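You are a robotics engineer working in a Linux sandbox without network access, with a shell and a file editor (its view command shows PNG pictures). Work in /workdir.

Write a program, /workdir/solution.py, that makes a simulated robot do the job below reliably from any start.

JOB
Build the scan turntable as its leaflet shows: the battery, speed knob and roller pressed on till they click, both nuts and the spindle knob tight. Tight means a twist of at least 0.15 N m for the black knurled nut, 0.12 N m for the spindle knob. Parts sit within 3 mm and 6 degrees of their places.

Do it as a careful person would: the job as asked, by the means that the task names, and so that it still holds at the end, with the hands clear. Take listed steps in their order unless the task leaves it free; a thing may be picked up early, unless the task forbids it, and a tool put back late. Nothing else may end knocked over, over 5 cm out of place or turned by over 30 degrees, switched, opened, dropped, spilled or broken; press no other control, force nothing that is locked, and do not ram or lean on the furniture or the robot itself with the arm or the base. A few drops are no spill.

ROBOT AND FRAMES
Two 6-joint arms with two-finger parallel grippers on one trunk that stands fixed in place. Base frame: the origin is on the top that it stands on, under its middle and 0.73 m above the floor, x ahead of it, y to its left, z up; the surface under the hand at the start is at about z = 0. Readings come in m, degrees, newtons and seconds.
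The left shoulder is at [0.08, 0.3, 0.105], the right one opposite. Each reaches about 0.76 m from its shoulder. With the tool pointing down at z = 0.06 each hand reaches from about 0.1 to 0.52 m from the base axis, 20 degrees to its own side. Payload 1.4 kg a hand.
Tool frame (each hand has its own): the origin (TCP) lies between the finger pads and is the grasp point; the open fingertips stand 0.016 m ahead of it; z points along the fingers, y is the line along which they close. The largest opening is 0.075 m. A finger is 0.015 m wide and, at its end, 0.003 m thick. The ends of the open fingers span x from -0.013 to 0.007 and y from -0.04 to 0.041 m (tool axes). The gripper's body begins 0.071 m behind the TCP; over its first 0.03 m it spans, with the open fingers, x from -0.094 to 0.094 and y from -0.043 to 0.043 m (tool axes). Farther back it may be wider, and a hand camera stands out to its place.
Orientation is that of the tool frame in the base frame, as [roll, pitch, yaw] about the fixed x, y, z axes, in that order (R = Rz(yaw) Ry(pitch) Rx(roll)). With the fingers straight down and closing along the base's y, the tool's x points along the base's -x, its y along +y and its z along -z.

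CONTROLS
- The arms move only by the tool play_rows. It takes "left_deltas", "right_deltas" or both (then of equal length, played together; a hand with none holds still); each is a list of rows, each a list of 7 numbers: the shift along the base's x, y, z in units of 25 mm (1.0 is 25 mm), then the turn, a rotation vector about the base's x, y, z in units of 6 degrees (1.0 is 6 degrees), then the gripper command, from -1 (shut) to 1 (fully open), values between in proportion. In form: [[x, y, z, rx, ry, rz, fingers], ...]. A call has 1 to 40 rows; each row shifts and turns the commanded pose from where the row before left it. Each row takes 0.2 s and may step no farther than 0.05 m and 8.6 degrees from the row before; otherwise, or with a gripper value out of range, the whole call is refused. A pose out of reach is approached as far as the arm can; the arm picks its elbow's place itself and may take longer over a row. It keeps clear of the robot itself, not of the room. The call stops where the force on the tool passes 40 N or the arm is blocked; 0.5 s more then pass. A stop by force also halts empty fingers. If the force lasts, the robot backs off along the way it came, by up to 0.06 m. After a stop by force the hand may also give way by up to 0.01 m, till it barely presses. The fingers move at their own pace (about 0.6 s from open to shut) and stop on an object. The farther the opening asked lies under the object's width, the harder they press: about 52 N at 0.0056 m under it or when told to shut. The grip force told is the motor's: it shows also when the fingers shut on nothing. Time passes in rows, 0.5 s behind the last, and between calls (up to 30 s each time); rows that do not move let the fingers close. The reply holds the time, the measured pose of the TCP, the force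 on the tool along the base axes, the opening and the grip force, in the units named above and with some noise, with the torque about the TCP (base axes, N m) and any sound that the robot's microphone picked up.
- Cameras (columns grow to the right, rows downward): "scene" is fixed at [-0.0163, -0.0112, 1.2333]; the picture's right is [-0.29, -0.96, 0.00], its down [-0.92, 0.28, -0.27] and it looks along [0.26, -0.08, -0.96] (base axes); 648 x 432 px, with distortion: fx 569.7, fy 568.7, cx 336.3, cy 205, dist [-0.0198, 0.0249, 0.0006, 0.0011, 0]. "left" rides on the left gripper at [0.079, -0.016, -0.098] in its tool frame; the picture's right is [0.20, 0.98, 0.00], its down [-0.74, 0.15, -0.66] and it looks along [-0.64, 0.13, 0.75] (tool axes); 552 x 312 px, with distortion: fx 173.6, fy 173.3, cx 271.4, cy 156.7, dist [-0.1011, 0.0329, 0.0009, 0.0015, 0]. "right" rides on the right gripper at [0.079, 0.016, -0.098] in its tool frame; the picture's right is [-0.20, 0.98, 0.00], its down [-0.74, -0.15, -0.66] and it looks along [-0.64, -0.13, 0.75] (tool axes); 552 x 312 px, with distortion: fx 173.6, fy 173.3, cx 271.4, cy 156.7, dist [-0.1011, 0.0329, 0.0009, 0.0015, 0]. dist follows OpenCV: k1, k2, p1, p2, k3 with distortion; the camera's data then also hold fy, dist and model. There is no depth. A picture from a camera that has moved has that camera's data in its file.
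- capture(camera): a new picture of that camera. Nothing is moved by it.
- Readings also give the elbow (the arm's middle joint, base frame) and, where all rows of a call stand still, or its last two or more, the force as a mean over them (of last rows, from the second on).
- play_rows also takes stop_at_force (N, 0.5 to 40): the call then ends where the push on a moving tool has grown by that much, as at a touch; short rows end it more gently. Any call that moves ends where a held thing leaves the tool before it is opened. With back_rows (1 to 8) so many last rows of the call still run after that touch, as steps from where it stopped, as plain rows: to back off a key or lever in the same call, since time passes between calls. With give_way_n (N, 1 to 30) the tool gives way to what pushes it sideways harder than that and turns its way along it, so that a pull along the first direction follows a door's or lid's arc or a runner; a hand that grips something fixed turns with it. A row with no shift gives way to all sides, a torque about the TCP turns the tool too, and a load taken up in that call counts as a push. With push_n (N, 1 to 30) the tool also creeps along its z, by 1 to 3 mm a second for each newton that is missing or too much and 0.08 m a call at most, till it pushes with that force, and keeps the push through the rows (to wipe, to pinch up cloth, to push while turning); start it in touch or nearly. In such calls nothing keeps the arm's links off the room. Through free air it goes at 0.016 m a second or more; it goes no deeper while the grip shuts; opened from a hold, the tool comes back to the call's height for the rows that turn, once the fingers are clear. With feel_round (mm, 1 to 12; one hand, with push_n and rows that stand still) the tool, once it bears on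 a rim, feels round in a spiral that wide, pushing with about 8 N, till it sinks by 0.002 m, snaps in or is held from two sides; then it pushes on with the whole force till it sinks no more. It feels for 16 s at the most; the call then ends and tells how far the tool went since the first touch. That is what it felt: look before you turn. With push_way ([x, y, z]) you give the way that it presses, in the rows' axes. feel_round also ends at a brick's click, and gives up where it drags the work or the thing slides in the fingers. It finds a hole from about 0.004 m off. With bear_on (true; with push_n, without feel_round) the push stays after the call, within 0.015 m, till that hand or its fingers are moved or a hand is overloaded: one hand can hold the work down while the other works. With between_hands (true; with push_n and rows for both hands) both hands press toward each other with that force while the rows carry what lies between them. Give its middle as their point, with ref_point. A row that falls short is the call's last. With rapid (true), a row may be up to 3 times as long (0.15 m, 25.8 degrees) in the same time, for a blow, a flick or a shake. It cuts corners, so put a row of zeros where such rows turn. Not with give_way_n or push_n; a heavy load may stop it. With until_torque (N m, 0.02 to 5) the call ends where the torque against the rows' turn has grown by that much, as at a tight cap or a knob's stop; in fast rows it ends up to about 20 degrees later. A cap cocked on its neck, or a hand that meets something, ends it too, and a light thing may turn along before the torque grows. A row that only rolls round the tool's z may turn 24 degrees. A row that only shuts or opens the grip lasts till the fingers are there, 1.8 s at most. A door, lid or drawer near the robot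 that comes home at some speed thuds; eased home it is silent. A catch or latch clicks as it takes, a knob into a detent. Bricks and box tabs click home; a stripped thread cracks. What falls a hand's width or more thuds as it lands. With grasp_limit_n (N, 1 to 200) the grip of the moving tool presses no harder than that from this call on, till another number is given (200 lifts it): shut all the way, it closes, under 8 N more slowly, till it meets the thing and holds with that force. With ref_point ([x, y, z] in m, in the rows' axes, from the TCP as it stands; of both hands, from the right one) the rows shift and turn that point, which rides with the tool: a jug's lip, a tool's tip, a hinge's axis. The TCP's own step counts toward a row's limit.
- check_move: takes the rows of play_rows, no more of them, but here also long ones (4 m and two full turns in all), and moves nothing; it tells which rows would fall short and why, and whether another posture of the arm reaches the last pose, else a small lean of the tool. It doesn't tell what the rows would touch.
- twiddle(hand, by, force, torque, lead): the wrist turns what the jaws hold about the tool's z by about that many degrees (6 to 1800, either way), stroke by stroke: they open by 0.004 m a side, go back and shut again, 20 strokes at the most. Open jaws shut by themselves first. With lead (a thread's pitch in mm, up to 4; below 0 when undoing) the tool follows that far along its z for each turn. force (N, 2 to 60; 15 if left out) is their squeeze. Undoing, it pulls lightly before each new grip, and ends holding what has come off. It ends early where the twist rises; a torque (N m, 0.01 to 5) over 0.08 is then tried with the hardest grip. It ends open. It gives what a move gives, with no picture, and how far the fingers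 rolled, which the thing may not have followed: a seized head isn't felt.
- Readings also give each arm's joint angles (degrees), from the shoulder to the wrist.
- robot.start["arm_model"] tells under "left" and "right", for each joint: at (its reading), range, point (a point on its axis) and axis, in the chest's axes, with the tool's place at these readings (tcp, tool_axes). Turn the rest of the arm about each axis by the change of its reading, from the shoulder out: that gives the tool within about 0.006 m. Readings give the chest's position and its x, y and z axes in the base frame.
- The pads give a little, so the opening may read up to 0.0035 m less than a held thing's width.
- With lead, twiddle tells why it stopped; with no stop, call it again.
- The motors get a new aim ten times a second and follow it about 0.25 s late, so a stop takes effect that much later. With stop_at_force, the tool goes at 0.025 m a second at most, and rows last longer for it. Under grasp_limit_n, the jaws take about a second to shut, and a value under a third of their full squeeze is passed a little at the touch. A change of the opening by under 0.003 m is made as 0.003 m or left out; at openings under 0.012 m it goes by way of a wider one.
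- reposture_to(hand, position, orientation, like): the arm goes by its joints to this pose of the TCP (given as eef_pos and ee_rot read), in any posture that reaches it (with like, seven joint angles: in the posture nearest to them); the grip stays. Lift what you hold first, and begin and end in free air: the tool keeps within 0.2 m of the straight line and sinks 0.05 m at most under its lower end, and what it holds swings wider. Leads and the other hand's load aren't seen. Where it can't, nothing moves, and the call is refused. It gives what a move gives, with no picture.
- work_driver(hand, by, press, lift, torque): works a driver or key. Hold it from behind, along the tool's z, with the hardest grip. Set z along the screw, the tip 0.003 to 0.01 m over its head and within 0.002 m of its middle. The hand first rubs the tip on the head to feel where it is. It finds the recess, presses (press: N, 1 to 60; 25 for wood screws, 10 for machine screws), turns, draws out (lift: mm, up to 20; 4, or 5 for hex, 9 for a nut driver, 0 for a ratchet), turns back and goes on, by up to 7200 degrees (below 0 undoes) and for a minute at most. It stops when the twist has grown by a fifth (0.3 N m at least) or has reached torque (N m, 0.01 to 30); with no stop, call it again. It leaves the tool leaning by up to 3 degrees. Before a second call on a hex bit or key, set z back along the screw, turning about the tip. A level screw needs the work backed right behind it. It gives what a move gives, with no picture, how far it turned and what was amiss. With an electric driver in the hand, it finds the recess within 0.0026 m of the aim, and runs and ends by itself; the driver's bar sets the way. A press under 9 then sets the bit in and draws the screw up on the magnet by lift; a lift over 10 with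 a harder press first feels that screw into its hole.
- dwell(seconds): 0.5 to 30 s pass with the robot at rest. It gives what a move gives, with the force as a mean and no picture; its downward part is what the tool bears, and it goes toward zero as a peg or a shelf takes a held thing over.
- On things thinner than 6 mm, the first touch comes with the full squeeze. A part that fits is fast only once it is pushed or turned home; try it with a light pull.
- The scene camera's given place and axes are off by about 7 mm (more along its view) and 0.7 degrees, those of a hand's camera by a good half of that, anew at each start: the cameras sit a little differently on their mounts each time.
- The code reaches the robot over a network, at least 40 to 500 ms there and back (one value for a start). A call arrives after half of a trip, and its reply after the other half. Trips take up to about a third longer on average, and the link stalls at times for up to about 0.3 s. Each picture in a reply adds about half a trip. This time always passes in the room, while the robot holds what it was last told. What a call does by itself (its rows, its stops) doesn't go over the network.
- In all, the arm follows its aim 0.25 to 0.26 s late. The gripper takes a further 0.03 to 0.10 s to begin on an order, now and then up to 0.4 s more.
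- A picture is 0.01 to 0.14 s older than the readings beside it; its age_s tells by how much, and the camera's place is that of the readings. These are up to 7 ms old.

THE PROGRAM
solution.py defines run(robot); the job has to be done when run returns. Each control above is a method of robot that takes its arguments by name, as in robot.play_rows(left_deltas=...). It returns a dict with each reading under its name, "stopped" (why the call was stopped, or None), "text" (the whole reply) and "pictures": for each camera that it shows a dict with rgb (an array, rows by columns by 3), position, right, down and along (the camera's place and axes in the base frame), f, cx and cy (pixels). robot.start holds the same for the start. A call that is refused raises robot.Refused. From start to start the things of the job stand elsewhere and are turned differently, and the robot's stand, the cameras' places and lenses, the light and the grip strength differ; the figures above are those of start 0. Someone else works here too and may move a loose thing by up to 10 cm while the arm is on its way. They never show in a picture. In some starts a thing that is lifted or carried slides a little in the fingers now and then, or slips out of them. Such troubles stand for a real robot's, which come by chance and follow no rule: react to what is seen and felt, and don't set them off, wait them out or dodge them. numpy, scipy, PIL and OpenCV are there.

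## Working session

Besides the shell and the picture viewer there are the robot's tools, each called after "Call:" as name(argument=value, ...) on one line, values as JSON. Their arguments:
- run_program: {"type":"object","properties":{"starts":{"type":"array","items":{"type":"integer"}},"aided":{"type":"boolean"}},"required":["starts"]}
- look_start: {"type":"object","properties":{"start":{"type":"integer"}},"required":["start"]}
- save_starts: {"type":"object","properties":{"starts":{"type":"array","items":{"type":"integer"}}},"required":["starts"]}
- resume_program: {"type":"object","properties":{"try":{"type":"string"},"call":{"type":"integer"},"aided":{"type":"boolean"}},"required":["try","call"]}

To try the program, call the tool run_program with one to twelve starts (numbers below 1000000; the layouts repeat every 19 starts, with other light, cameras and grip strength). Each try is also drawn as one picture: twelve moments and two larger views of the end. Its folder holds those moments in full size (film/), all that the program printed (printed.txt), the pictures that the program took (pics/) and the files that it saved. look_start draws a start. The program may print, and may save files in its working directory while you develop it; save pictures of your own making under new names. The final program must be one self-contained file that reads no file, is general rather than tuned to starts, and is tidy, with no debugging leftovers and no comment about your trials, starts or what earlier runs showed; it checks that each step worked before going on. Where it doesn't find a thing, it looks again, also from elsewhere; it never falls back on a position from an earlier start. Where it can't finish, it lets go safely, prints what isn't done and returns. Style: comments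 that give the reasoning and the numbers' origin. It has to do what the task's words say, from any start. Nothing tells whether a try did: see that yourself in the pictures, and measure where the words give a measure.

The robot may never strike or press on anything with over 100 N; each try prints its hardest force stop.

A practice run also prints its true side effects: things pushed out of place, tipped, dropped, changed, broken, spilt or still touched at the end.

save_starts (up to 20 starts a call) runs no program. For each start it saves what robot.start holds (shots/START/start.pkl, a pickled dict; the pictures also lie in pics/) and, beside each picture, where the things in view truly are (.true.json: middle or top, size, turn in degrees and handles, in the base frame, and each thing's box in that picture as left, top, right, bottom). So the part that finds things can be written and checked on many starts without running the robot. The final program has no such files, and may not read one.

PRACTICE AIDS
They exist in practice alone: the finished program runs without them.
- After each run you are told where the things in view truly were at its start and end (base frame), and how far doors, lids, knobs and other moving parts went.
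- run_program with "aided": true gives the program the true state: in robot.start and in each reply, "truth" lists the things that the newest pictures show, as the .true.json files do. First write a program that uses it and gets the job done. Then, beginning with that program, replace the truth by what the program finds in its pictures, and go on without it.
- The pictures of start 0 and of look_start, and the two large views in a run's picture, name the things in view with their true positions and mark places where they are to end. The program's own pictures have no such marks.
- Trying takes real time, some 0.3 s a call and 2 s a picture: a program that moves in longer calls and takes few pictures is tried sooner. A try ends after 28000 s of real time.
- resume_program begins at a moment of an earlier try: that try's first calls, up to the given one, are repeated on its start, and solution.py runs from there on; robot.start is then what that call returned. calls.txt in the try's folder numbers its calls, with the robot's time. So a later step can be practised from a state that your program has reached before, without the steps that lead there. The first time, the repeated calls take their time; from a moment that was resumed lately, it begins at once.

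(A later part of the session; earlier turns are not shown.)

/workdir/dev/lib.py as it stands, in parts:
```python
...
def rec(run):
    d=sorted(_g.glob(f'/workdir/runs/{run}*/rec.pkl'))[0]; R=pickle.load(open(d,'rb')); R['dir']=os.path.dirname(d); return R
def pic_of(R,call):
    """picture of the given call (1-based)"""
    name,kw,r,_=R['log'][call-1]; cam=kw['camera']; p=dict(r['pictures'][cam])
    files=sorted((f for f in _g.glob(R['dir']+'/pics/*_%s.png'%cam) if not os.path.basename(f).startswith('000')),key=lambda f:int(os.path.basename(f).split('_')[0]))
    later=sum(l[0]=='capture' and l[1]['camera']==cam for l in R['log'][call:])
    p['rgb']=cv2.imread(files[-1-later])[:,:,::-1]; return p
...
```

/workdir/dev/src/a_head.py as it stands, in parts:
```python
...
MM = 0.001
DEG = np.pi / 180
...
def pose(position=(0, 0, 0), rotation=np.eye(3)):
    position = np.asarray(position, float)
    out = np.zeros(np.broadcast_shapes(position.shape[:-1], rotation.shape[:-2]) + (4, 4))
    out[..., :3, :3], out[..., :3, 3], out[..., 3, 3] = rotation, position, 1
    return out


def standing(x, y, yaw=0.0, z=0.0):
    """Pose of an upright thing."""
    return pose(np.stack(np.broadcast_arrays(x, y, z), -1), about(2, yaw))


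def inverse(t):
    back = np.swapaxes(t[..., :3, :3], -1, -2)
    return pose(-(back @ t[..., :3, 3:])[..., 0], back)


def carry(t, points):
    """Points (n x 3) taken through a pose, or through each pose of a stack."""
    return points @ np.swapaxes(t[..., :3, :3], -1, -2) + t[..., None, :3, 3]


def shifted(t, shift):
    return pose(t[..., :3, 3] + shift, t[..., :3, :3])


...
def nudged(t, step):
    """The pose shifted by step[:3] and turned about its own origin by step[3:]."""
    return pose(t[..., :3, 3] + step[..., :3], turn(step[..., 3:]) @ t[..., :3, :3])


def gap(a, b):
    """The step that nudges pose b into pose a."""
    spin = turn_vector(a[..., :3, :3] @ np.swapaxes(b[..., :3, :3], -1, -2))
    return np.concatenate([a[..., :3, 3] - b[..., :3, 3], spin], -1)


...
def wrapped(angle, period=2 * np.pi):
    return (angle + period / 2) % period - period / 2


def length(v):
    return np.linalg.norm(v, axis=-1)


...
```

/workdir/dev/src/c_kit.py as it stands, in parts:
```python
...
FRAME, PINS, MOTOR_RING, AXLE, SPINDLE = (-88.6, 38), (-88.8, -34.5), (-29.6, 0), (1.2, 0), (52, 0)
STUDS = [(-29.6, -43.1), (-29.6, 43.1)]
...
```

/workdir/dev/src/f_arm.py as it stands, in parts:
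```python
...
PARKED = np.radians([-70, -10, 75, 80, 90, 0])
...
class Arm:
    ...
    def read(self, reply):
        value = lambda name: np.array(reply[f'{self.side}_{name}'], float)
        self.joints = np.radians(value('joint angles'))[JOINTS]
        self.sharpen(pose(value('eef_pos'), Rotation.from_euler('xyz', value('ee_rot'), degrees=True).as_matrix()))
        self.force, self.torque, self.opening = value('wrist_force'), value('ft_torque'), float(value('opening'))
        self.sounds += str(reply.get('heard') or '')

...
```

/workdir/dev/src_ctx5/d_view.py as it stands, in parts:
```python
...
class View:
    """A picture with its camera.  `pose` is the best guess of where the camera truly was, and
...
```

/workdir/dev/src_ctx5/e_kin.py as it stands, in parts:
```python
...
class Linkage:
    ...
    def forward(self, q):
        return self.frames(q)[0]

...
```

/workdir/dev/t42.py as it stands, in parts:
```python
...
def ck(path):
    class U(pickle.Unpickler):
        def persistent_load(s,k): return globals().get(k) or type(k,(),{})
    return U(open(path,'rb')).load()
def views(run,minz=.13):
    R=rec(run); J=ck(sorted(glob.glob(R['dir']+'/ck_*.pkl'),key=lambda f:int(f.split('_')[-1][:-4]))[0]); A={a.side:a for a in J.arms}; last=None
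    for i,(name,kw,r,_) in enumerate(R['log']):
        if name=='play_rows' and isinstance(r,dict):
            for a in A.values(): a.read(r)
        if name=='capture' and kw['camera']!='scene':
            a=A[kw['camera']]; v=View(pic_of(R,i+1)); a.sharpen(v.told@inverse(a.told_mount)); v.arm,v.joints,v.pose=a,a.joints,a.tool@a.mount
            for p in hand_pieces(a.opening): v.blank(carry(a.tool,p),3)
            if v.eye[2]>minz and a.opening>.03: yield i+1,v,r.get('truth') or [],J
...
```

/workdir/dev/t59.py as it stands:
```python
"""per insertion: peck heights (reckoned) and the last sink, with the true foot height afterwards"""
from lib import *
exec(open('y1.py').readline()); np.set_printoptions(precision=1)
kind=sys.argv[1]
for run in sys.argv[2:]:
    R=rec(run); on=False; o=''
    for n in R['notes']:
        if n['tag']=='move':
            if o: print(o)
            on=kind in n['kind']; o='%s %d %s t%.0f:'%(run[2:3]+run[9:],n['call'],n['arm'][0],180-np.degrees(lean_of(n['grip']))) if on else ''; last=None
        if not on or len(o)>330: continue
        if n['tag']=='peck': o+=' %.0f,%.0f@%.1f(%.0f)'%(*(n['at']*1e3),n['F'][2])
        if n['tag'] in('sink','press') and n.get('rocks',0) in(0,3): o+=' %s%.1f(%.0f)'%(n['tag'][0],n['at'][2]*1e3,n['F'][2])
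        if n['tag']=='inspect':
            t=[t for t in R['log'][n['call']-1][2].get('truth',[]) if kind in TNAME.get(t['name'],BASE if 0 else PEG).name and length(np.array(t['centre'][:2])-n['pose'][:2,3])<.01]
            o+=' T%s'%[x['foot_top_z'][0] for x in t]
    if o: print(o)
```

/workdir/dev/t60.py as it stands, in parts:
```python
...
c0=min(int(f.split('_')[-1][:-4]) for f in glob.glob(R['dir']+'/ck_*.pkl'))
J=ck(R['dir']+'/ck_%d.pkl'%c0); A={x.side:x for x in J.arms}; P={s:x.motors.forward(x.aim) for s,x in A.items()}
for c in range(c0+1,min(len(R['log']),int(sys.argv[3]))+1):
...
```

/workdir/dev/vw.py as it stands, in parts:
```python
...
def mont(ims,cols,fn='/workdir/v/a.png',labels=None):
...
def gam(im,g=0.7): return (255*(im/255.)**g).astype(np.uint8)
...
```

```bash
cd /workdir/dev; python - <<'E'
from lib import *
np.set_printoptions(precision=3,suppress=True)
R=rec('026_start7')
for c in (5,20,45):
    a=np.array(R['log'][c][1]['right_deltas'])[:,:6]; print(len(a),a.sum(0)*[25,25,25,6,6,6])
    mm=a[:,:3]*25
    for q in (0.1,0.2,0.25,0.05,0.025,0.01): print(q,(np.round(mm/q)*q).sum(0),(np.trunc(mm/q)*q).sum(0))
    print('cum',np.cumsum(mm,0)[-1])
    dg=a[:,3:]*6
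    for q in (0.1,0.06,0.01): print('rot',q,(np.round(dg/q)*q).sum(0))
P=np.array([[*R['log'][c][2]['right_eef_pos'],*R['log'][c][2]['right_ee_rot']] for c in range(1,63)]); P[:,:3]*=1e3
print(P[::6].round(1))
E
```

```text
17 [ 0.     0.     0.    -0.019  0.024  0.263]
0.1 [ 0.1  0.1 -0.2] [0.  0.1 0.2]
0.2 [-0.2  0.2  0.4] [ 0.2  0.  -0. ]
0.25 [-0.25 -0.25  0.5 ] [0.   0.25 0.  ]
0.05 [ 0.   -0.05  0.05] [ 0.05  0.1  -0.  ]
0.025 [-0.025 -0.    -0.025] [0.025 0.025 0.025]
0.01 [-0.   -0.01  0.01] [0.   0.02 0.01]
cum [0. 0. 0.]
rot 0.1 [-0.2  0.   0. ]
rot 0.06 [-0.06  0.    0.24]
rot 0.01 [-0.03  0.03  0.26]
17 [ 0.     0.     0.    -0.019  0.024  0.263]
0.1 [ 0.1  0.1 -0.2] [0.  0.1 0.2]
0.2 [-0.2  0.2  0.4] [ 0.2  0.  -0. ]
0.25 [-0.25 -0.25  0.5 ] [0.   0.25 0.  ]
0.05 [ 0.   -0.05  0.05] [ 0.05  0.1  -0.  ]
0.025 [-0.025 -0.    -0.025] [0.025 0.025 0.025]
0.01 [-0.   -0.01  0.01] [0.   0.02 0.01]
cum [0. 0. 0.]
rot 0.1 [-0.2  0.   0. ]
rot 0.06 [-0.06  0.    0.24]
rot 0.01 [-0.03  0.03  0.26]
18 [ 0.     0.     0.    -0.019  0.024  0.263]
0.1 [ 0.1  0.1 -0.2] [0.  0.1 0.3]
0.2 [0.  0.2 0.4] [0.  0.  0.2]
0.25 [-0.25 -0.25  0.25] [0.   0.25 0.25]
0.05 [ 0.   -0.05  0.  ] [0.05 0.1  0.05]
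0.025 [-0.025 -0.025  0.   ] [0.025 0.025 0.025]
0.01 [-0.01 -0.    0.01] [0.   0.01 0.01]
cum [0. 0. 0.]
rot 0.1 [-0.2  0.   0. ]
rot 0.06 [-0.06  0.06  0.24]
rot 0.01 [-0.02  0.02  0.26]
[[ 369.4 -299.8  179.9  179.8    9.7 -179.9]
 [ 370.2 -298.6  179.1  179.8    9.7 -179.9]
 [ 370.7 -298.   177.1 -179.8    9.5 -179.9]
 [ 371.5 -297.3  176.1 -179.8    9.7 -179.9]
 [ 372.2 -296.8  175.4 -179.8    9.7 -180. ]
 [ 372.2 -295.8  173.5 -179.7    9.8 -179.9]
 [ 373.8 -295.7  172.6 -179.8    9.7  180. ]
 [ 373.9 -295.   171.7 -179.7    9.8  179.9]
 [ 375.1 -295.2  169.2 -179.8    9.8  179.8]
 [ 374.7 -293.4  168.6 -179.7    9.9  180. ]
 [ 376.2 -293.4  167.3 -179.6    9.6  179.8]]
```

```bash
cd /workdir/dev; cat > t61.py <<'E'
from t42 import ck,glob
from lib import *
np.set_printoptions(precision=1,suppress=True)
def go(run,side,f,last):
    R=RR[run]
    c0=min(int(g.split('_')[-1][:-4]) for g in glob.glob(R['dir']+'/ck_*.pkl'))
    J=ck(R['dir']+'/ck_%d.pkl'%c0); x={x.side:x for x in J.arms}[side]; P=x.motors.forward(x.aim); out=[]
    for c in range(c0+1,last+1):
        name,kw,r,*_=R['log'][c-1]
        if name!='play_rows' or side+'_deltas' not in kw: continue
        for row in np.array(kw[side+'_deltas'])[:,:6]*np.repeat([.025,6*DEG],3):
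            row[:3]=row[:3].round(4); P=f(P,row)
        x.read(r)
        if length(x.joints-PARKED)<6*DEG: out.append(gap(P,x.motors.forward(x.joints)))
    g=np.mean(out[-4:],0); return '%s %s'%(g[:3]*1e3,np.degrees(g[3:]))
RR={r:rec(r) for r in ('024_start7','024_start2')}
def eul(n):
    def f(P,row):
        P=nudged(P,row); e=Rotation.from_matrix(P[:3,:3]).as_euler('xyz',degrees=True).round(n); return pose(P[:3,3],Rotation.from_euler('xyz',e,degrees=True).as_matrix())
    return f
rv=lambda q:(lambda P,row:nudged(P,np.r_[row[:3],(row[3:]/q).round()*q]))
for name,f in [('exact',nudged),('e1',eul(1)),('e2',eul(2)),('v.01',rv(.01*DEG)),('v.1',rv(.1*DEG)),('rad3',rv(1e-3)),('rad4',rv(1e-4))]:
    print(name,go('024_start7','right',f,750),go('024_start7','left',f,750),go('024_start2','right',f,366),go('024_start2','left',f,366))
E
python t61.py
```

```text
exact [-1.   2.6  2.7] [-0.8  0.1  1.2] [-3.1 -2.2  2. ] [-0.4 -0.3  0.5] [-2.2  2.2  2.9] [-0.3 -0.4 -0.2] [-3.1 -3.5  0.2] [-0.2  0.1  0.5]
e1 [-1.   2.6  2.7] [ 9.  -1.9  1.3] [-3.1 -2.2  2. ] [-3.7  0.5  0. ] [-2.2  2.2  2.9] [-0.1  0.7 -1.2] [-3.1 -3.5  0.2] [0.  0.1 0.7]
e2 [-1.   2.6  2.7] [-0.6  0.3  1.7] [-3.1 -2.2  2. ] [-0.4 -0.2  0.5] [-2.2  2.2  2.9] [-0.2 -0.4 -0.3] [-3.1 -3.5  0.2] [-0.2  0.1  0.5]
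v.01 [-1.   2.6  2.7] [-0.2 -0.3  0.1] [-3.1 -2.2  2. ] [-0.2 -0.1  0.4] [-2.2  2.2  2.9] [-0.4 -0.3 -0.1] [-3.1 -3.5  0.2] [-0.3  0.   0.6]
v.1 [-1.   2.6  2.7] [-2.1 13.3 -3.2] [-3.1 -2.2  2. ] [-0.7  0.8 -1.7] [-2.2  2.2  2.9] [ 1.7 -1.3 -2.1] [-3.1 -3.5  0.2] [-0.3  0.7  1.1]
rad3 [-1.   2.6  2.7] [-2.1 -5.8 -5.8] [-3.1 -2.2  2. ] [-0.3 -0.5  0.7] [-2.2  2.2  2.9] [-1.1 -0.1 -1.1] [-3.1 -3.5  0.2] [-0.5 -0.2  0.1]
rad4 [-1.   2.6  2.7] [-0.5 -0.   1.2] [-3.1 -2.2  2. ] [-0.3 -0.3  0.4] [-2.2  2.2  2.9] [-0.3 -0.4 -0.3] [-3.1 -3.5  0.2] [-0.2  0.1  0.5]
```

```bash
cd /workdir/dev; python sh.py 024_start7 88 135 low held base peck sink 2>&1 | cut -c1-120 | head -48;  python t59.py motor 023 024 2>&1 | cut -c1-260 | tail -12
```

```text
96 low 0.70 [150.6 180.1   0.4] lean 0.1 d [ 1.4 -0.6  4. ] [-0.  -0.1 -0. ]
99 held 0.96/0.84 [151.4 179.4  15.3] lean 0.3 d [ 0.4 -0.9 -0. ] [ 0.4 -0.  -0.2] w 24.6
101 base 0.88 944 [406.8 -61.2   0.6] [  0.   -0.2 -74.2]
103 held 0.93/0.93 [400.9 -34.5  34.2] lean 0.4 d [-0.1 -0.3 -0.1] [ 0.4 -0.1  0.1] w 24.6
103 base 0.81 781 [406.7 -60.9   0.3] [ -0.2   0.3 -74.2]
104 peck [0. 0.] [-0.4 -0.2 30.3] h 30.3 [2.1 1.3 1.3]
105 peck [-0.1 -0.1] [ 0.6 -1.5 23.1] h 23.1 [1.9 1.2 9.1]
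106 peck [1.1 1. ] [ 0.4  0.2 23.1] h 24.6 [1.1 0.1 9.1]
107 peck [1.8 1.4] [ 2.6  2.5 15.9] h 18.1 [0.6 0.9 3.6]
108 sink [ 2.9  3.2 15.2] h 17.5 up 13.9 [ 0.3 -0.3  9.3] 0
109 sink [ 3.8  3.7 16. ] h 18.2 up 12.8 [2.3 2.3 5.4] 1
110 sink [ 3.5  3.  16. ] h 18.2 up 12.1 [2.1 1.7 6.1] 2
111 sink [ 3.6  3.  15.9] h 18.1 up 12.0 [1.5 0.8 6. ] 3
112 peck [1.8 1.4] [ 2.1  3.2 15.7] h 17.9 [-1.7 -0.6  3.9]
113 sink [ 3.   4.9 15.4] h 17.6 up 14.2 [-2.1 -1.1  9.2] 0
114 sink [ 3.6  3.5 16. ] h 18.2 up 12.7 [2.  2.  5.3] 1
115 sink [ 3.8  3.5 16. ] h 18.2 up 12.1 [1.7 1.  4.6] 2
116 sink [ 3.6  3.1 15.9] h 18.2 up 12.1 [1.7 1.7 3.7] 3
117 peck [1.8 1.4] [ 2.5  2.7 16. ] h 18.2 [1.4 1.1 3.5]
118 sink [ 2.4  2.7 15.5] h 17.8 up 14.2 [ 1.8  0.9 10.7] 0
119 sink [ 3.4  3.1 15.9] h 18.1 up 12.4 [2.3 1.4 5.6] 1
120 sink [ 3.5  3.  16. ] h 18.2 up 12.2 [1.7 1.4 6.2] 2
121 sink [ 3.4  2.8 16. ] h 18.2 up 12.1 [1.3 2.1 5.2] 3
122 peck [2.  1.5] [ 2.3  2.5 15.6] h 17.9 [-0.7  0.8  3.2]
123 sink [ 2.4  2.8 15.3] h 17.5 up 14.3 [1.2 1.3 9.4] 0
124 sink [ 3.   2.4 15.8] h 18.0 up 12.6 [2.  2.3 5.1] 1
125 sink [ 3.2  3.1 16. ] h 18.2 up 12.3 [1.4 2.1 5.2] 2
126 sink [ 3.5  3.1 16.1] h 18.3 up 12.2 [2.4 1.4 4.5] 3
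127 peck [1.8 1.4] [ 2.6  3.4 15.7] h 17.9 [0.5 0.6 4.1]
128 sink [ 2.6  3.4 15.5] h 17.7 up 14.4 [ 2.4  1.3 10.4] 0
129 sink [ 3.1  2.8 16.2] h 18.4 up 12.7 [1.3 1.1 5.5] 1
130 sink [ 3.3  2.9 16.1] h 18.3 up 12.0 [1.1 2.1 5.1] 2
131 sink [ 3.3  3.1 16.1] h 18.3 up 12.1 [1.3 3.1 5.6] 3
132 peck [1.8 1.4] [-0.8  2.7 22.9] h 25.1 [0.8 1.6 9. ]
135 held 0.85/0.85 [147.2 176.8  15. ] lean 1.3 d [ 0.2  0.2 -0.4] [ 0.2  0.1 -0.1] w 24.4
3 90 l t12: -1,-1@28.3(1) 1,-2@17.1(-1) s13.9(4) T[0.014]
4 91 l t12: 1,-3@30.2(0) 0,-0@24.1(10) 1,-1@24.2(10) 2,-0@24.2(9) -2,0@24.1(9) 2,0@24.2(10) 1,-1@24.1(9) 2,-0@24.2(10) 3,-2@23.9(9) 2,-1@29.9(-0) 0,1@24.5(10) -1,-1@24.3(10) 2,-2@12.7(2) s12.3(10) T[0.014] T[0.014] T[0.014]
```

```bash
cd /workdir/dev; python - <<'E'
from lib import *
R=rec('024_start7')
for c in list(range(95,113))+[132,135,146,147,148]:
    name,kw,r,*_=R['log'][c-1]
    t=[x for x in r.get('truth',[]) if 'motor' in x['name'] and 'can' in x['name']]
    if t: print(c,name,{k:v for k,v in t[0].items() if k not in('name','box','boxes')},r.get('right_eef_pos'),r.get('right_ee_rot'))
E
```

```text
95 play_rows {'centre': [0.148, 0.178, 0.02], 'size': [0.026, 0.026, 0.039], 'yaw': -154.0, 'tilt': 0, 'foot_top_z': [0.0, 0.039]} [0.1526, 0.1841, 0.0309] [-178.3, 18.9, -133.5]
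96 capture {'centre': [0.148, 0.178, 0.02], 'size': [0.026, 0.026, 0.039], 'yaw': -154.0, 'tilt': 0, 'foot_top_z': [0.0, 0.039]} None None
97 play_rows {'centre': [0.148, 0.179, 0.02], 'size': [0.026, 0.026, 0.039], 'yaw': -154.0, 'tilt': 0, 'foot_top_z': [0.0, 0.039]} [0.1525, 0.1841, 0.0312] [-178.3, 19.0, -133.4]
98 play_rows {'centre': [0.148, 0.178, 0.035], 'size': [0.026, 0.026, 0.039], 'yaw': -154.0, 'tilt': 0, 'foot_top_z': [0.015, 0.054]} [0.153, 0.1834, 0.0462] [-178.2, 18.8, -133.4]
99 capture {'centre': [0.148, 0.178, 0.035], 'size': [0.026, 0.026, 0.039], 'yaw': -154.0, 'tilt': 0, 'foot_top_z': [0.015, 0.054]} None None
100 play_rows {'centre': [0.399, -0.038, 0.139], 'size': [0.026, 0.026, 0.039], 'yaw': -93.0, 'tilt': 2, 'foot_top_z': [0.119, 0.159]} [0.4022, -0.0347, 0.1463] [-176.3, 17.0, -72.2]
101 capture {'centre': [0.399, -0.038, 0.139], 'size': [0.026, 0.026, 0.039], 'yaw': -93.0, 'tilt': 2, 'foot_top_z': [0.119, 0.159]} None None
102 play_rows {'centre': [0.402, -0.037, 0.056], 'size': [0.026, 0.026, 0.039], 'yaw': -93.0, 'tilt': 0, 'foot_top_z': [0.037, 0.076]} [0.4046, -0.0338, 0.0626] [-178.4, 16.4, -72.3]
103 capture {'centre': [0.402, -0.037, 0.056], 'size': [0.026, 0.026, 0.039], 'yaw': -93.0, 'tilt': 0, 'foot_top_z': [0.037, 0.076]} None None
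104 play_rows {'centre': [0.401, -0.037, 0.052], 'size': [0.026, 0.026, 0.039], 'yaw': -93.0, 'tilt': 0, 'foot_top_z': [0.033, 0.072]} [0.4034, -0.0318, 0.0587] [-179.0, 16.3, -72.3]
105 play_rows {'centre': [0.403, -0.036, 0.046], 'size': [0.026, 0.026, 0.039], 'yaw': -93.0, 'tilt': 0, 'foot_top_z': [0.026, 0.065]} [0.4049, -0.0317, 0.0514] [-178.7, 16.5, -72.2]
106 play_rows {'centre': [0.401, -0.035, 0.045], 'size': [0.026, 0.026, 0.039], 'yaw': -93.0, 'tilt': 0, 'foot_top_z': [0.026, 0.065]} [0.4033, -0.031, 0.0515] [-178.7, 16.4, -72.4]
107 play_rows {'centre': [0.4, -0.032, 0.038], 'size': [0.026, 0.026, 0.039], 'yaw': -93.0, 'tilt': 0, 'foot_top_z': [0.018, 0.058]} [0.4024, -0.0281, 0.0442] [-178.8, 16.9, -72.4]
108 play_rows {'centre': [0.4, -0.032, 0.038], 'size': [0.026, 0.026, 0.039], 'yaw': -93.0, 'tilt': 1, 'foot_top_z': [0.018, 0.058]} [0.4019, -0.0275, 0.0436] [-178.7, 16.9, -72.2]
109 play_rows {'centre': [0.399, -0.031, 0.038], 'size': [0.026, 0.026, 0.039], 'yaw': -93.0, 'tilt': 1, 'foot_top_z': [0.018, 0.058]} [0.4016, -0.0265, 0.0444] [-178.1, 16.9, -72.4]
110 play_rows {'centre': [0.399, -0.031, 0.038], 'size': [0.026, 0.026, 0.039], 'yaw': -93.0, 'tilt': 1, 'foot_top_z': [0.018, 0.058]} [0.4021, -0.027, 0.0444] [-178.3, 16.7, -72.6]
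111 play_rows {'centre': [0.399, -0.031, 0.038], 'size': [0.026, 0.026, 0.039], 'yaw': -93.0, 'tilt': 1, 'foot_top_z': [0.018, 0.058]} [0.4021, -0.027, 0.0443] [-178.1, 16.9, -72.6]
112 play_rows {'centre': [0.399, -0.032, 0.038], 'size': [0.026, 0.026, 0.039], 'yaw': -93.0, 'tilt': 0, 'foot_top_z': [0.018, 0.058]} [0.4014, -0.028, 0.0441] [-178.6, 16.6, -72.2]
132 play_rows {'centre': [0.398, -0.035, 0.045], 'size': [0.026, 0.026, 0.039], 'yaw': -92.0, 'tilt': 0, 'foot_top_z': [0.026, 0.065]} [0.4005, -0.0308, 0.0513] [-178.7, 16.5, -72.3]
135 capture {'centre': [0.146, 0.176, 0.035], 'size': [0.026, 0.026, 0.039], 'yaw': -152.0, 'tilt': 2, 'foot_top_z': [0.015, 0.055]} None None
146 play_rows {'centre': [0.399, -0.031, 0.038], 'size': [0.026, 0.026, 0.039], 'yaw': -91.0, 'tilt': 2, 'foot_top_z': [0.018, 0.058]} [0.4021, -0.0267, 0.0448] [-177.4, 16.5, -72.1]
147 play_rows {'centre': [0.399, -0.031, 0.038], 'size': [0.026, 0.026, 0.039], 'yaw': -91.0, 'tilt': 2, 'foot_top_z': [0.018, 0.058]} [0.4012, -0.0256, 0.0449] [-177.5, 16.4, -72.1]
148 play_rows {'centre': [0.399, -0.031, 0.038], 'size': [0.026, 0.026, 0.039], 'yaw': -91.0, 'tilt': 2, 'foot_top_z': [0.018, 0.058]} [0.4021, -0.0267, 0.0444] [-177.6, 16.3, -72.2]
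```

```bash
cd /workdir/dev; python - <<'E'
from lib import *
from t42 import ck
R=rec('024_start7'); np.set_printoptions(precision=1,suppress=True)
last=None
for c in range(100,400):
    name,kw,r,*_=R['log'][c-1]
    t=[x for x in r.get('truth',[]) if 'can motor' in x['name']]
    if t and t[0]['foot_top_z'][0]<0.02 and t[0]['centre'][0]>0.38:
        k=(t[0]['foot_top_z'][0],t[0]['yaw']//3)
        if k!=last: print(c,t[0]['centre'],t[0]['foot_top_z'],t[0]['yaw'],t[0]['tilt'],r.get('right_ee_rot'),r.get('right_opening'))
        last=k
J=ck(R['dir']+'/ck_87.pkl') if 0 else None
import glob; print(sorted(glob.glob(R['dir']+'/ck_*'))[:20])
print([x for x in R['log'][110][2]['truth'] if 'base' in x['name']])
E
python sh.py 024_start7 85 400 move setback inspect | cut -c1-150
```

```text
107 [0.4, -0.032, 0.038] [0.018, 0.058] -93.0 0 [-178.8, 16.9, -72.4] 0.0244
169 [0.399, -0.031, 0.038] [0.018, 0.058] -90.0 1 [-177.9, 16.6, -71.9] 0.0244
171 [0.399, -0.031, 0.038] [0.018, 0.058] -91.0 1 [-177.1, 17.0, -71.9] 0.0244
176 [0.399, -0.031, 0.038] [0.018, 0.058] -90.0 0 [-178.5, 16.8, -72.2] 0.0244
179 [0.399, -0.031, 0.038] [0.018, 0.058] -91.0 1 [-177.4, 16.8, -72.3] 0.0244
181 [0.399, -0.031, 0.038] [0.018, 0.058] -90.0 1 [-178.1, 16.7, -72.1] 0.0244
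384 [0.399, -0.031, 0.034] [0.014, 0.053] -107.0 0 [-178.1, 16.2, -72.5] 0.0363
385 [0.399, -0.031, 0.034] [0.014, 0.053] -110.0 0 [179.7, 15.4, -73.4] 0.0363
['/workdir/runs/024_start7/ck_39.pkl', '/workdir/runs/024_start7/ck_390.pkl', '/workdir/runs/024_start7/ck_440.pkl', '/workdir/runs/024_start7/ck_462.pkl', '/workdir/runs/024_start7/ck_489.pkl', '/workdir/runs/024_start7/ck_59.pkl', '/workdir/runs/024_start7/ck_641.pkl', '/workdir/runs/024_start7/ck_673.pkl', '/workdir/runs/024_start7/ck_696.pkl', '/workdir/runs/024_start7/ck_726.pkl', '/workdir/runs/024_start7/ck_748.pkl', '/workdir/runs/024_start7/ck_85.pkl']
[{'name': 'turntable base', 'centre': [0.407, -0.059, 0.048], 'size': [0.25, 0.14, 0.097], 'yaw': -74.0, 'tilt': 0, 'foot_top_z': [0.0, 0.097]}]
88 move motor right 2.1 None tilt 18 [144.3 177.4  -1.4]
197 setback the motor does not go into its place
212 move motor right 2.8 None tilt 18 [146.4 181.8   0. ]
328 setback the motor does not go into its place
344 move motor right 3.4 None tilt 18 [140.  174.5   0. ]
386 inspect 0.68/0.83 136 [ 1.  -5.5  3.4] [-2.2 -1.9  0. ]
388 inspect 0.77/0.91 147 [-0.3  4.2 -3.8] [-5.4 -0.8  0. ]
390 inspect 0.71/0.82 200 [ 2.8  5.8 -4.3] [-4.4 -0.2  0. ]
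393 move speed knob left 1.1 None tilt 12 [191.4 -39.3  -0. ]
```

```bash
cd /workdir/dev; python sv.py 024_start7 103 >/dev/null; cat sv.py | head -30
```

```text
"""sv.py RUN call call ... : the pictures of these calls with their fits drawn in -> v/a.png"""
from lib import *
KIND={k.name:k for k in (s.kind for s in STEPS)}; KIND['base']=BASE
def tile(R,c,half=62,sc=3,draw=True):
    v=View(pic_of(R,c)); N=[n for n in R['notes'] if n['call']==c and 'cam' in n]; items=[]
    if not N: return cv2.resize(gam(v.rgb.astype(np.uint8))[::-1,::-1],(2*half*sc,half*sc))
    v.pose=N[0]['cam']
    for p in hand_pieces(N[0]['w']): v.blank(carry(N[0]['tool'],p),1)
    for n in N:
        if n['tag']!='base': items.insert(0,(KIND[n['kind']],n['pose']))
        else: items.append((Assembly(Thing(KIND[k],p) for k,p in n['fitted']),n['pose']))
    im=overlay(v,items,sc,None,flip=False) if draw else cv2.resize(gam(v.rgb.astype(np.uint8)),None,fx=sc,fy=sc,interpolation=cv2.INTER_CUBIC)
    u=(v.project(items[0][1][None,:3,3]+UP*.008)[0]*sc).astype(int); h=half*sc
    im=cv2.copyMakeBorder(im,h,h,h,h,0); return im[max(u[1],0):u[1]+2*h,max(u[0],0):u[0]+2*h][::-1,::-1]
if __name__=='__main__':
    R=rec(sys.argv[1]); C=sys.argv[2:]
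    mont([tile(R,abs(int(c)),draw=int(c)>0) for c in C],4,labels=C)
```

```bash
cd /workdir/dev; python - <<'E'
from lib import *
from t42 import ck
R=rec('024_start7'); np.set_printoptions(precision=2,suppress=True)
J=ck(R['dir']+'/ck_85.pkl'); a=J.arms[1]
B=standing(.407,-.059,-74*DEG)
for c in (105,106,107,108,113,118,146):
    r=R['log'][c-1][2]; a.read(r); T=a.tool; Rm=T[:3,:3]
    n=[n for n in R['notes'] if n['tag']=='held' and n['call']<=c][-1]; grip=inverse(n['tool'])@n['pose']
    t=[x for x in r['truth'] if 'can motor' in x['name']][0]
    foot=np.array([*t['centre'][:2],t['foot_top_z'][0]]); T2=shifted(T,foot-(T@grip)[:3,3])
    pins=carry(B,np.array([[*SPINDLE,97.2],[*AXLE,61.3],[*STUDS[0],76.8],[*STUDS[1],76.8]])*MM)
    print(c,'F',a.force@Rm,'T',a.torque@Rm,'pins in tool',(carry(inverse(T2),pins)*1e3).round()[:2].tolist(), (foot-(T@grip)[:3,3])*1e3)
print(a.mount[:3,3],a.mount[:3,:3])
E
```

```text
105 F [-3.37 -2.19 -8.47] T [-0.09  0.12  0.01] pins in tool [[56.0, 2.0, -64.0], [19.0, 2.0, -14.0]] [ 2.74 -2.95  2.72]
106 F [-2.56 -1.12 -8.73] T [-0.06  0.11  0.04] pins in tool [[58.0, -0.0, -64.0], [20.0, -0.0, -14.0]] [ 2.33 -2.6   2.65]
107 F [-1.79 -0.83 -3.2 ] T [-0.09  0.05  0.04] pins in tool [[57.0, -0.0, -73.0], [20.0, -0.0, -23.0]] [ 2.31 -2.65  1.9 ]
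108 F [-2.54 -0.24 -8.95] T [-0.18  0.01  0.01] pins in tool [[57.0, -0.0, -73.0], [20.0, -0.0, -23.0]] [ 2.78 -3.25  2.51]
113 F [-2.42  2.19 -8.92] T [-0.21  0.04  0.03] pins in tool [[58.0, -2.0, -73.0], [21.0, -1.0, -23.0]] [ 3.2  -4.17  2.39]
118 F [ -3.59  -2.12 -10.06] T [-0.22  0.09  0.05] pins in tool [[58.0, -2.0, -73.0], [21.0, -1.0, -23.0]] [ 1.56 -2.6   2.21]
146 F [-2.39 -3.01 -5.67] T [-0.17  0.07  0.08] pins in tool [[59.0, -3.0, -73.0], [22.0, -2.0, -23.0]] [ 1.09 -3.32  1.81]
[ 0.08  0.01 -0.1 ] [[-0.21 -0.73 -0.65]
 [ 0.98 -0.16 -0.13]
 [-0.   -0.66  0.75]]
```

```bash
cd /workdir/dev; python - <<'E'
from lib import *
import glob,os
for d in sorted(glob.glob('/workdir/runs/0[12]*_start*')):
    if not os.path.exists(d+'/rec.pkl'): continue
    R=rec(os.path.basename(d)); last=None; out=[]; by=None
    for c,(name,kw,r,*_) in enumerate(R['log'],1):
        if not isinstance(r,dict): continue
        T=r.get('truth') or []
        b=[x for x in T if 'base' in x['name']]; t=[x for x in T if 'can motor' in x['name']]
        if b: by=b[0]
        if t and by and length(np.subtract(t[0]['centre'][:2],by['centre'][:2]))<0.04 and t[0]['foot_top_z'][0]<0.024:
            k=t[0]['foot_top_z'][0]
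            if k!=last: out.append('%d:z%.0f y%.0f w%s'%(c,k*1e3,wrapped(t[0]['yaw']-by['yaw'],360),[round(r.get(s+'_opening',0)*1e3) for s in('left','right')]))
            last=k
    if out: print(os.path.basename(d),out[:5])
E
```

```text
013_start3 ['124:z21 y1 w[41, 24]', '125:z14 y1 w[41, 24]']
014_start17 ['148:z20 y75 w[24, 47]', '149:z14 y75 w[24, 47]', '159:z19 y75 w[24, 47]', '167:z15 y74 w[24, 47]', '170:z23 y74 w[24, 47]']
014_start3 ['143:z20 y15 w[41, 24]', '151:z22 y15 w[41, 24]', '160:z23 y15 w[41, 24]', '161:z22 y14 w[41, 24]', '162:z21 y15 w[41, 24]']
015_start17 ['1:z14 y72 w[0, 0]']
016_start17 ['1:z14 y72 w[0, 0]']
017_start17 ['1:z14 y72 w[36, 30]']
019_start1 ['92:z14 y-59 w[24, 75]']
019_start6 ['131:z20 y-135 w[46, 24]', '132:z13 y-135 w[46, 24]', '134:z14 y-135 w[46, 24]']
019_start9 ['85:z14 y-105 w[41, 24]']
023_start12 ['106:z17 y60 w[25, 75]', '107:z13 y60 w[25, 75]', '109:z14 y59 w[37, 75]']
023_start2 ['109:z20 y4 w[63, 24]', '110:z14 y4 w[63, 24]', '443:z15 y24 w[30, 15]', '444:z14 y25 w[30, 27]']
023_start7 ['109:z18 y-34 w[41, 24]', '110:z15 y-34 w[41, 24]', '112:z14 y-34 w[41, 36]']
024_start12 ['124:z14 y60 w[24, 75]']
024_start2 ['108:z15 y90 w[64, 24]', '109:z14 y90 w[64, 24]']
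024_start7 ['107:z18 y-19 w[41, 24]', '234:z20 y-1 w[41, 25]', '249:z22 y-1 w[41, 25]', '250:z20 y-1 w[41, 25]', '384:z14 y-33 w[41, 36]']
```

```bash
cd /workdir/dev; python - <<'E'
from lib import *
R=rec('024_start7')
ims=[]
for c in (101,103,96,386):
    v=View(pic_of(R,c)); im=gam(v.rgb.astype(np.uint8))[::-1,::-1]
    ims.append(cv2.resize(im[:, 110:440],None,fx=2.2,fy=2.2,interpolation=cv2.INTER_CUBIC))
mont(ims,2,labels=['101','103','96','386'])
E
```

```text
(no output)
```

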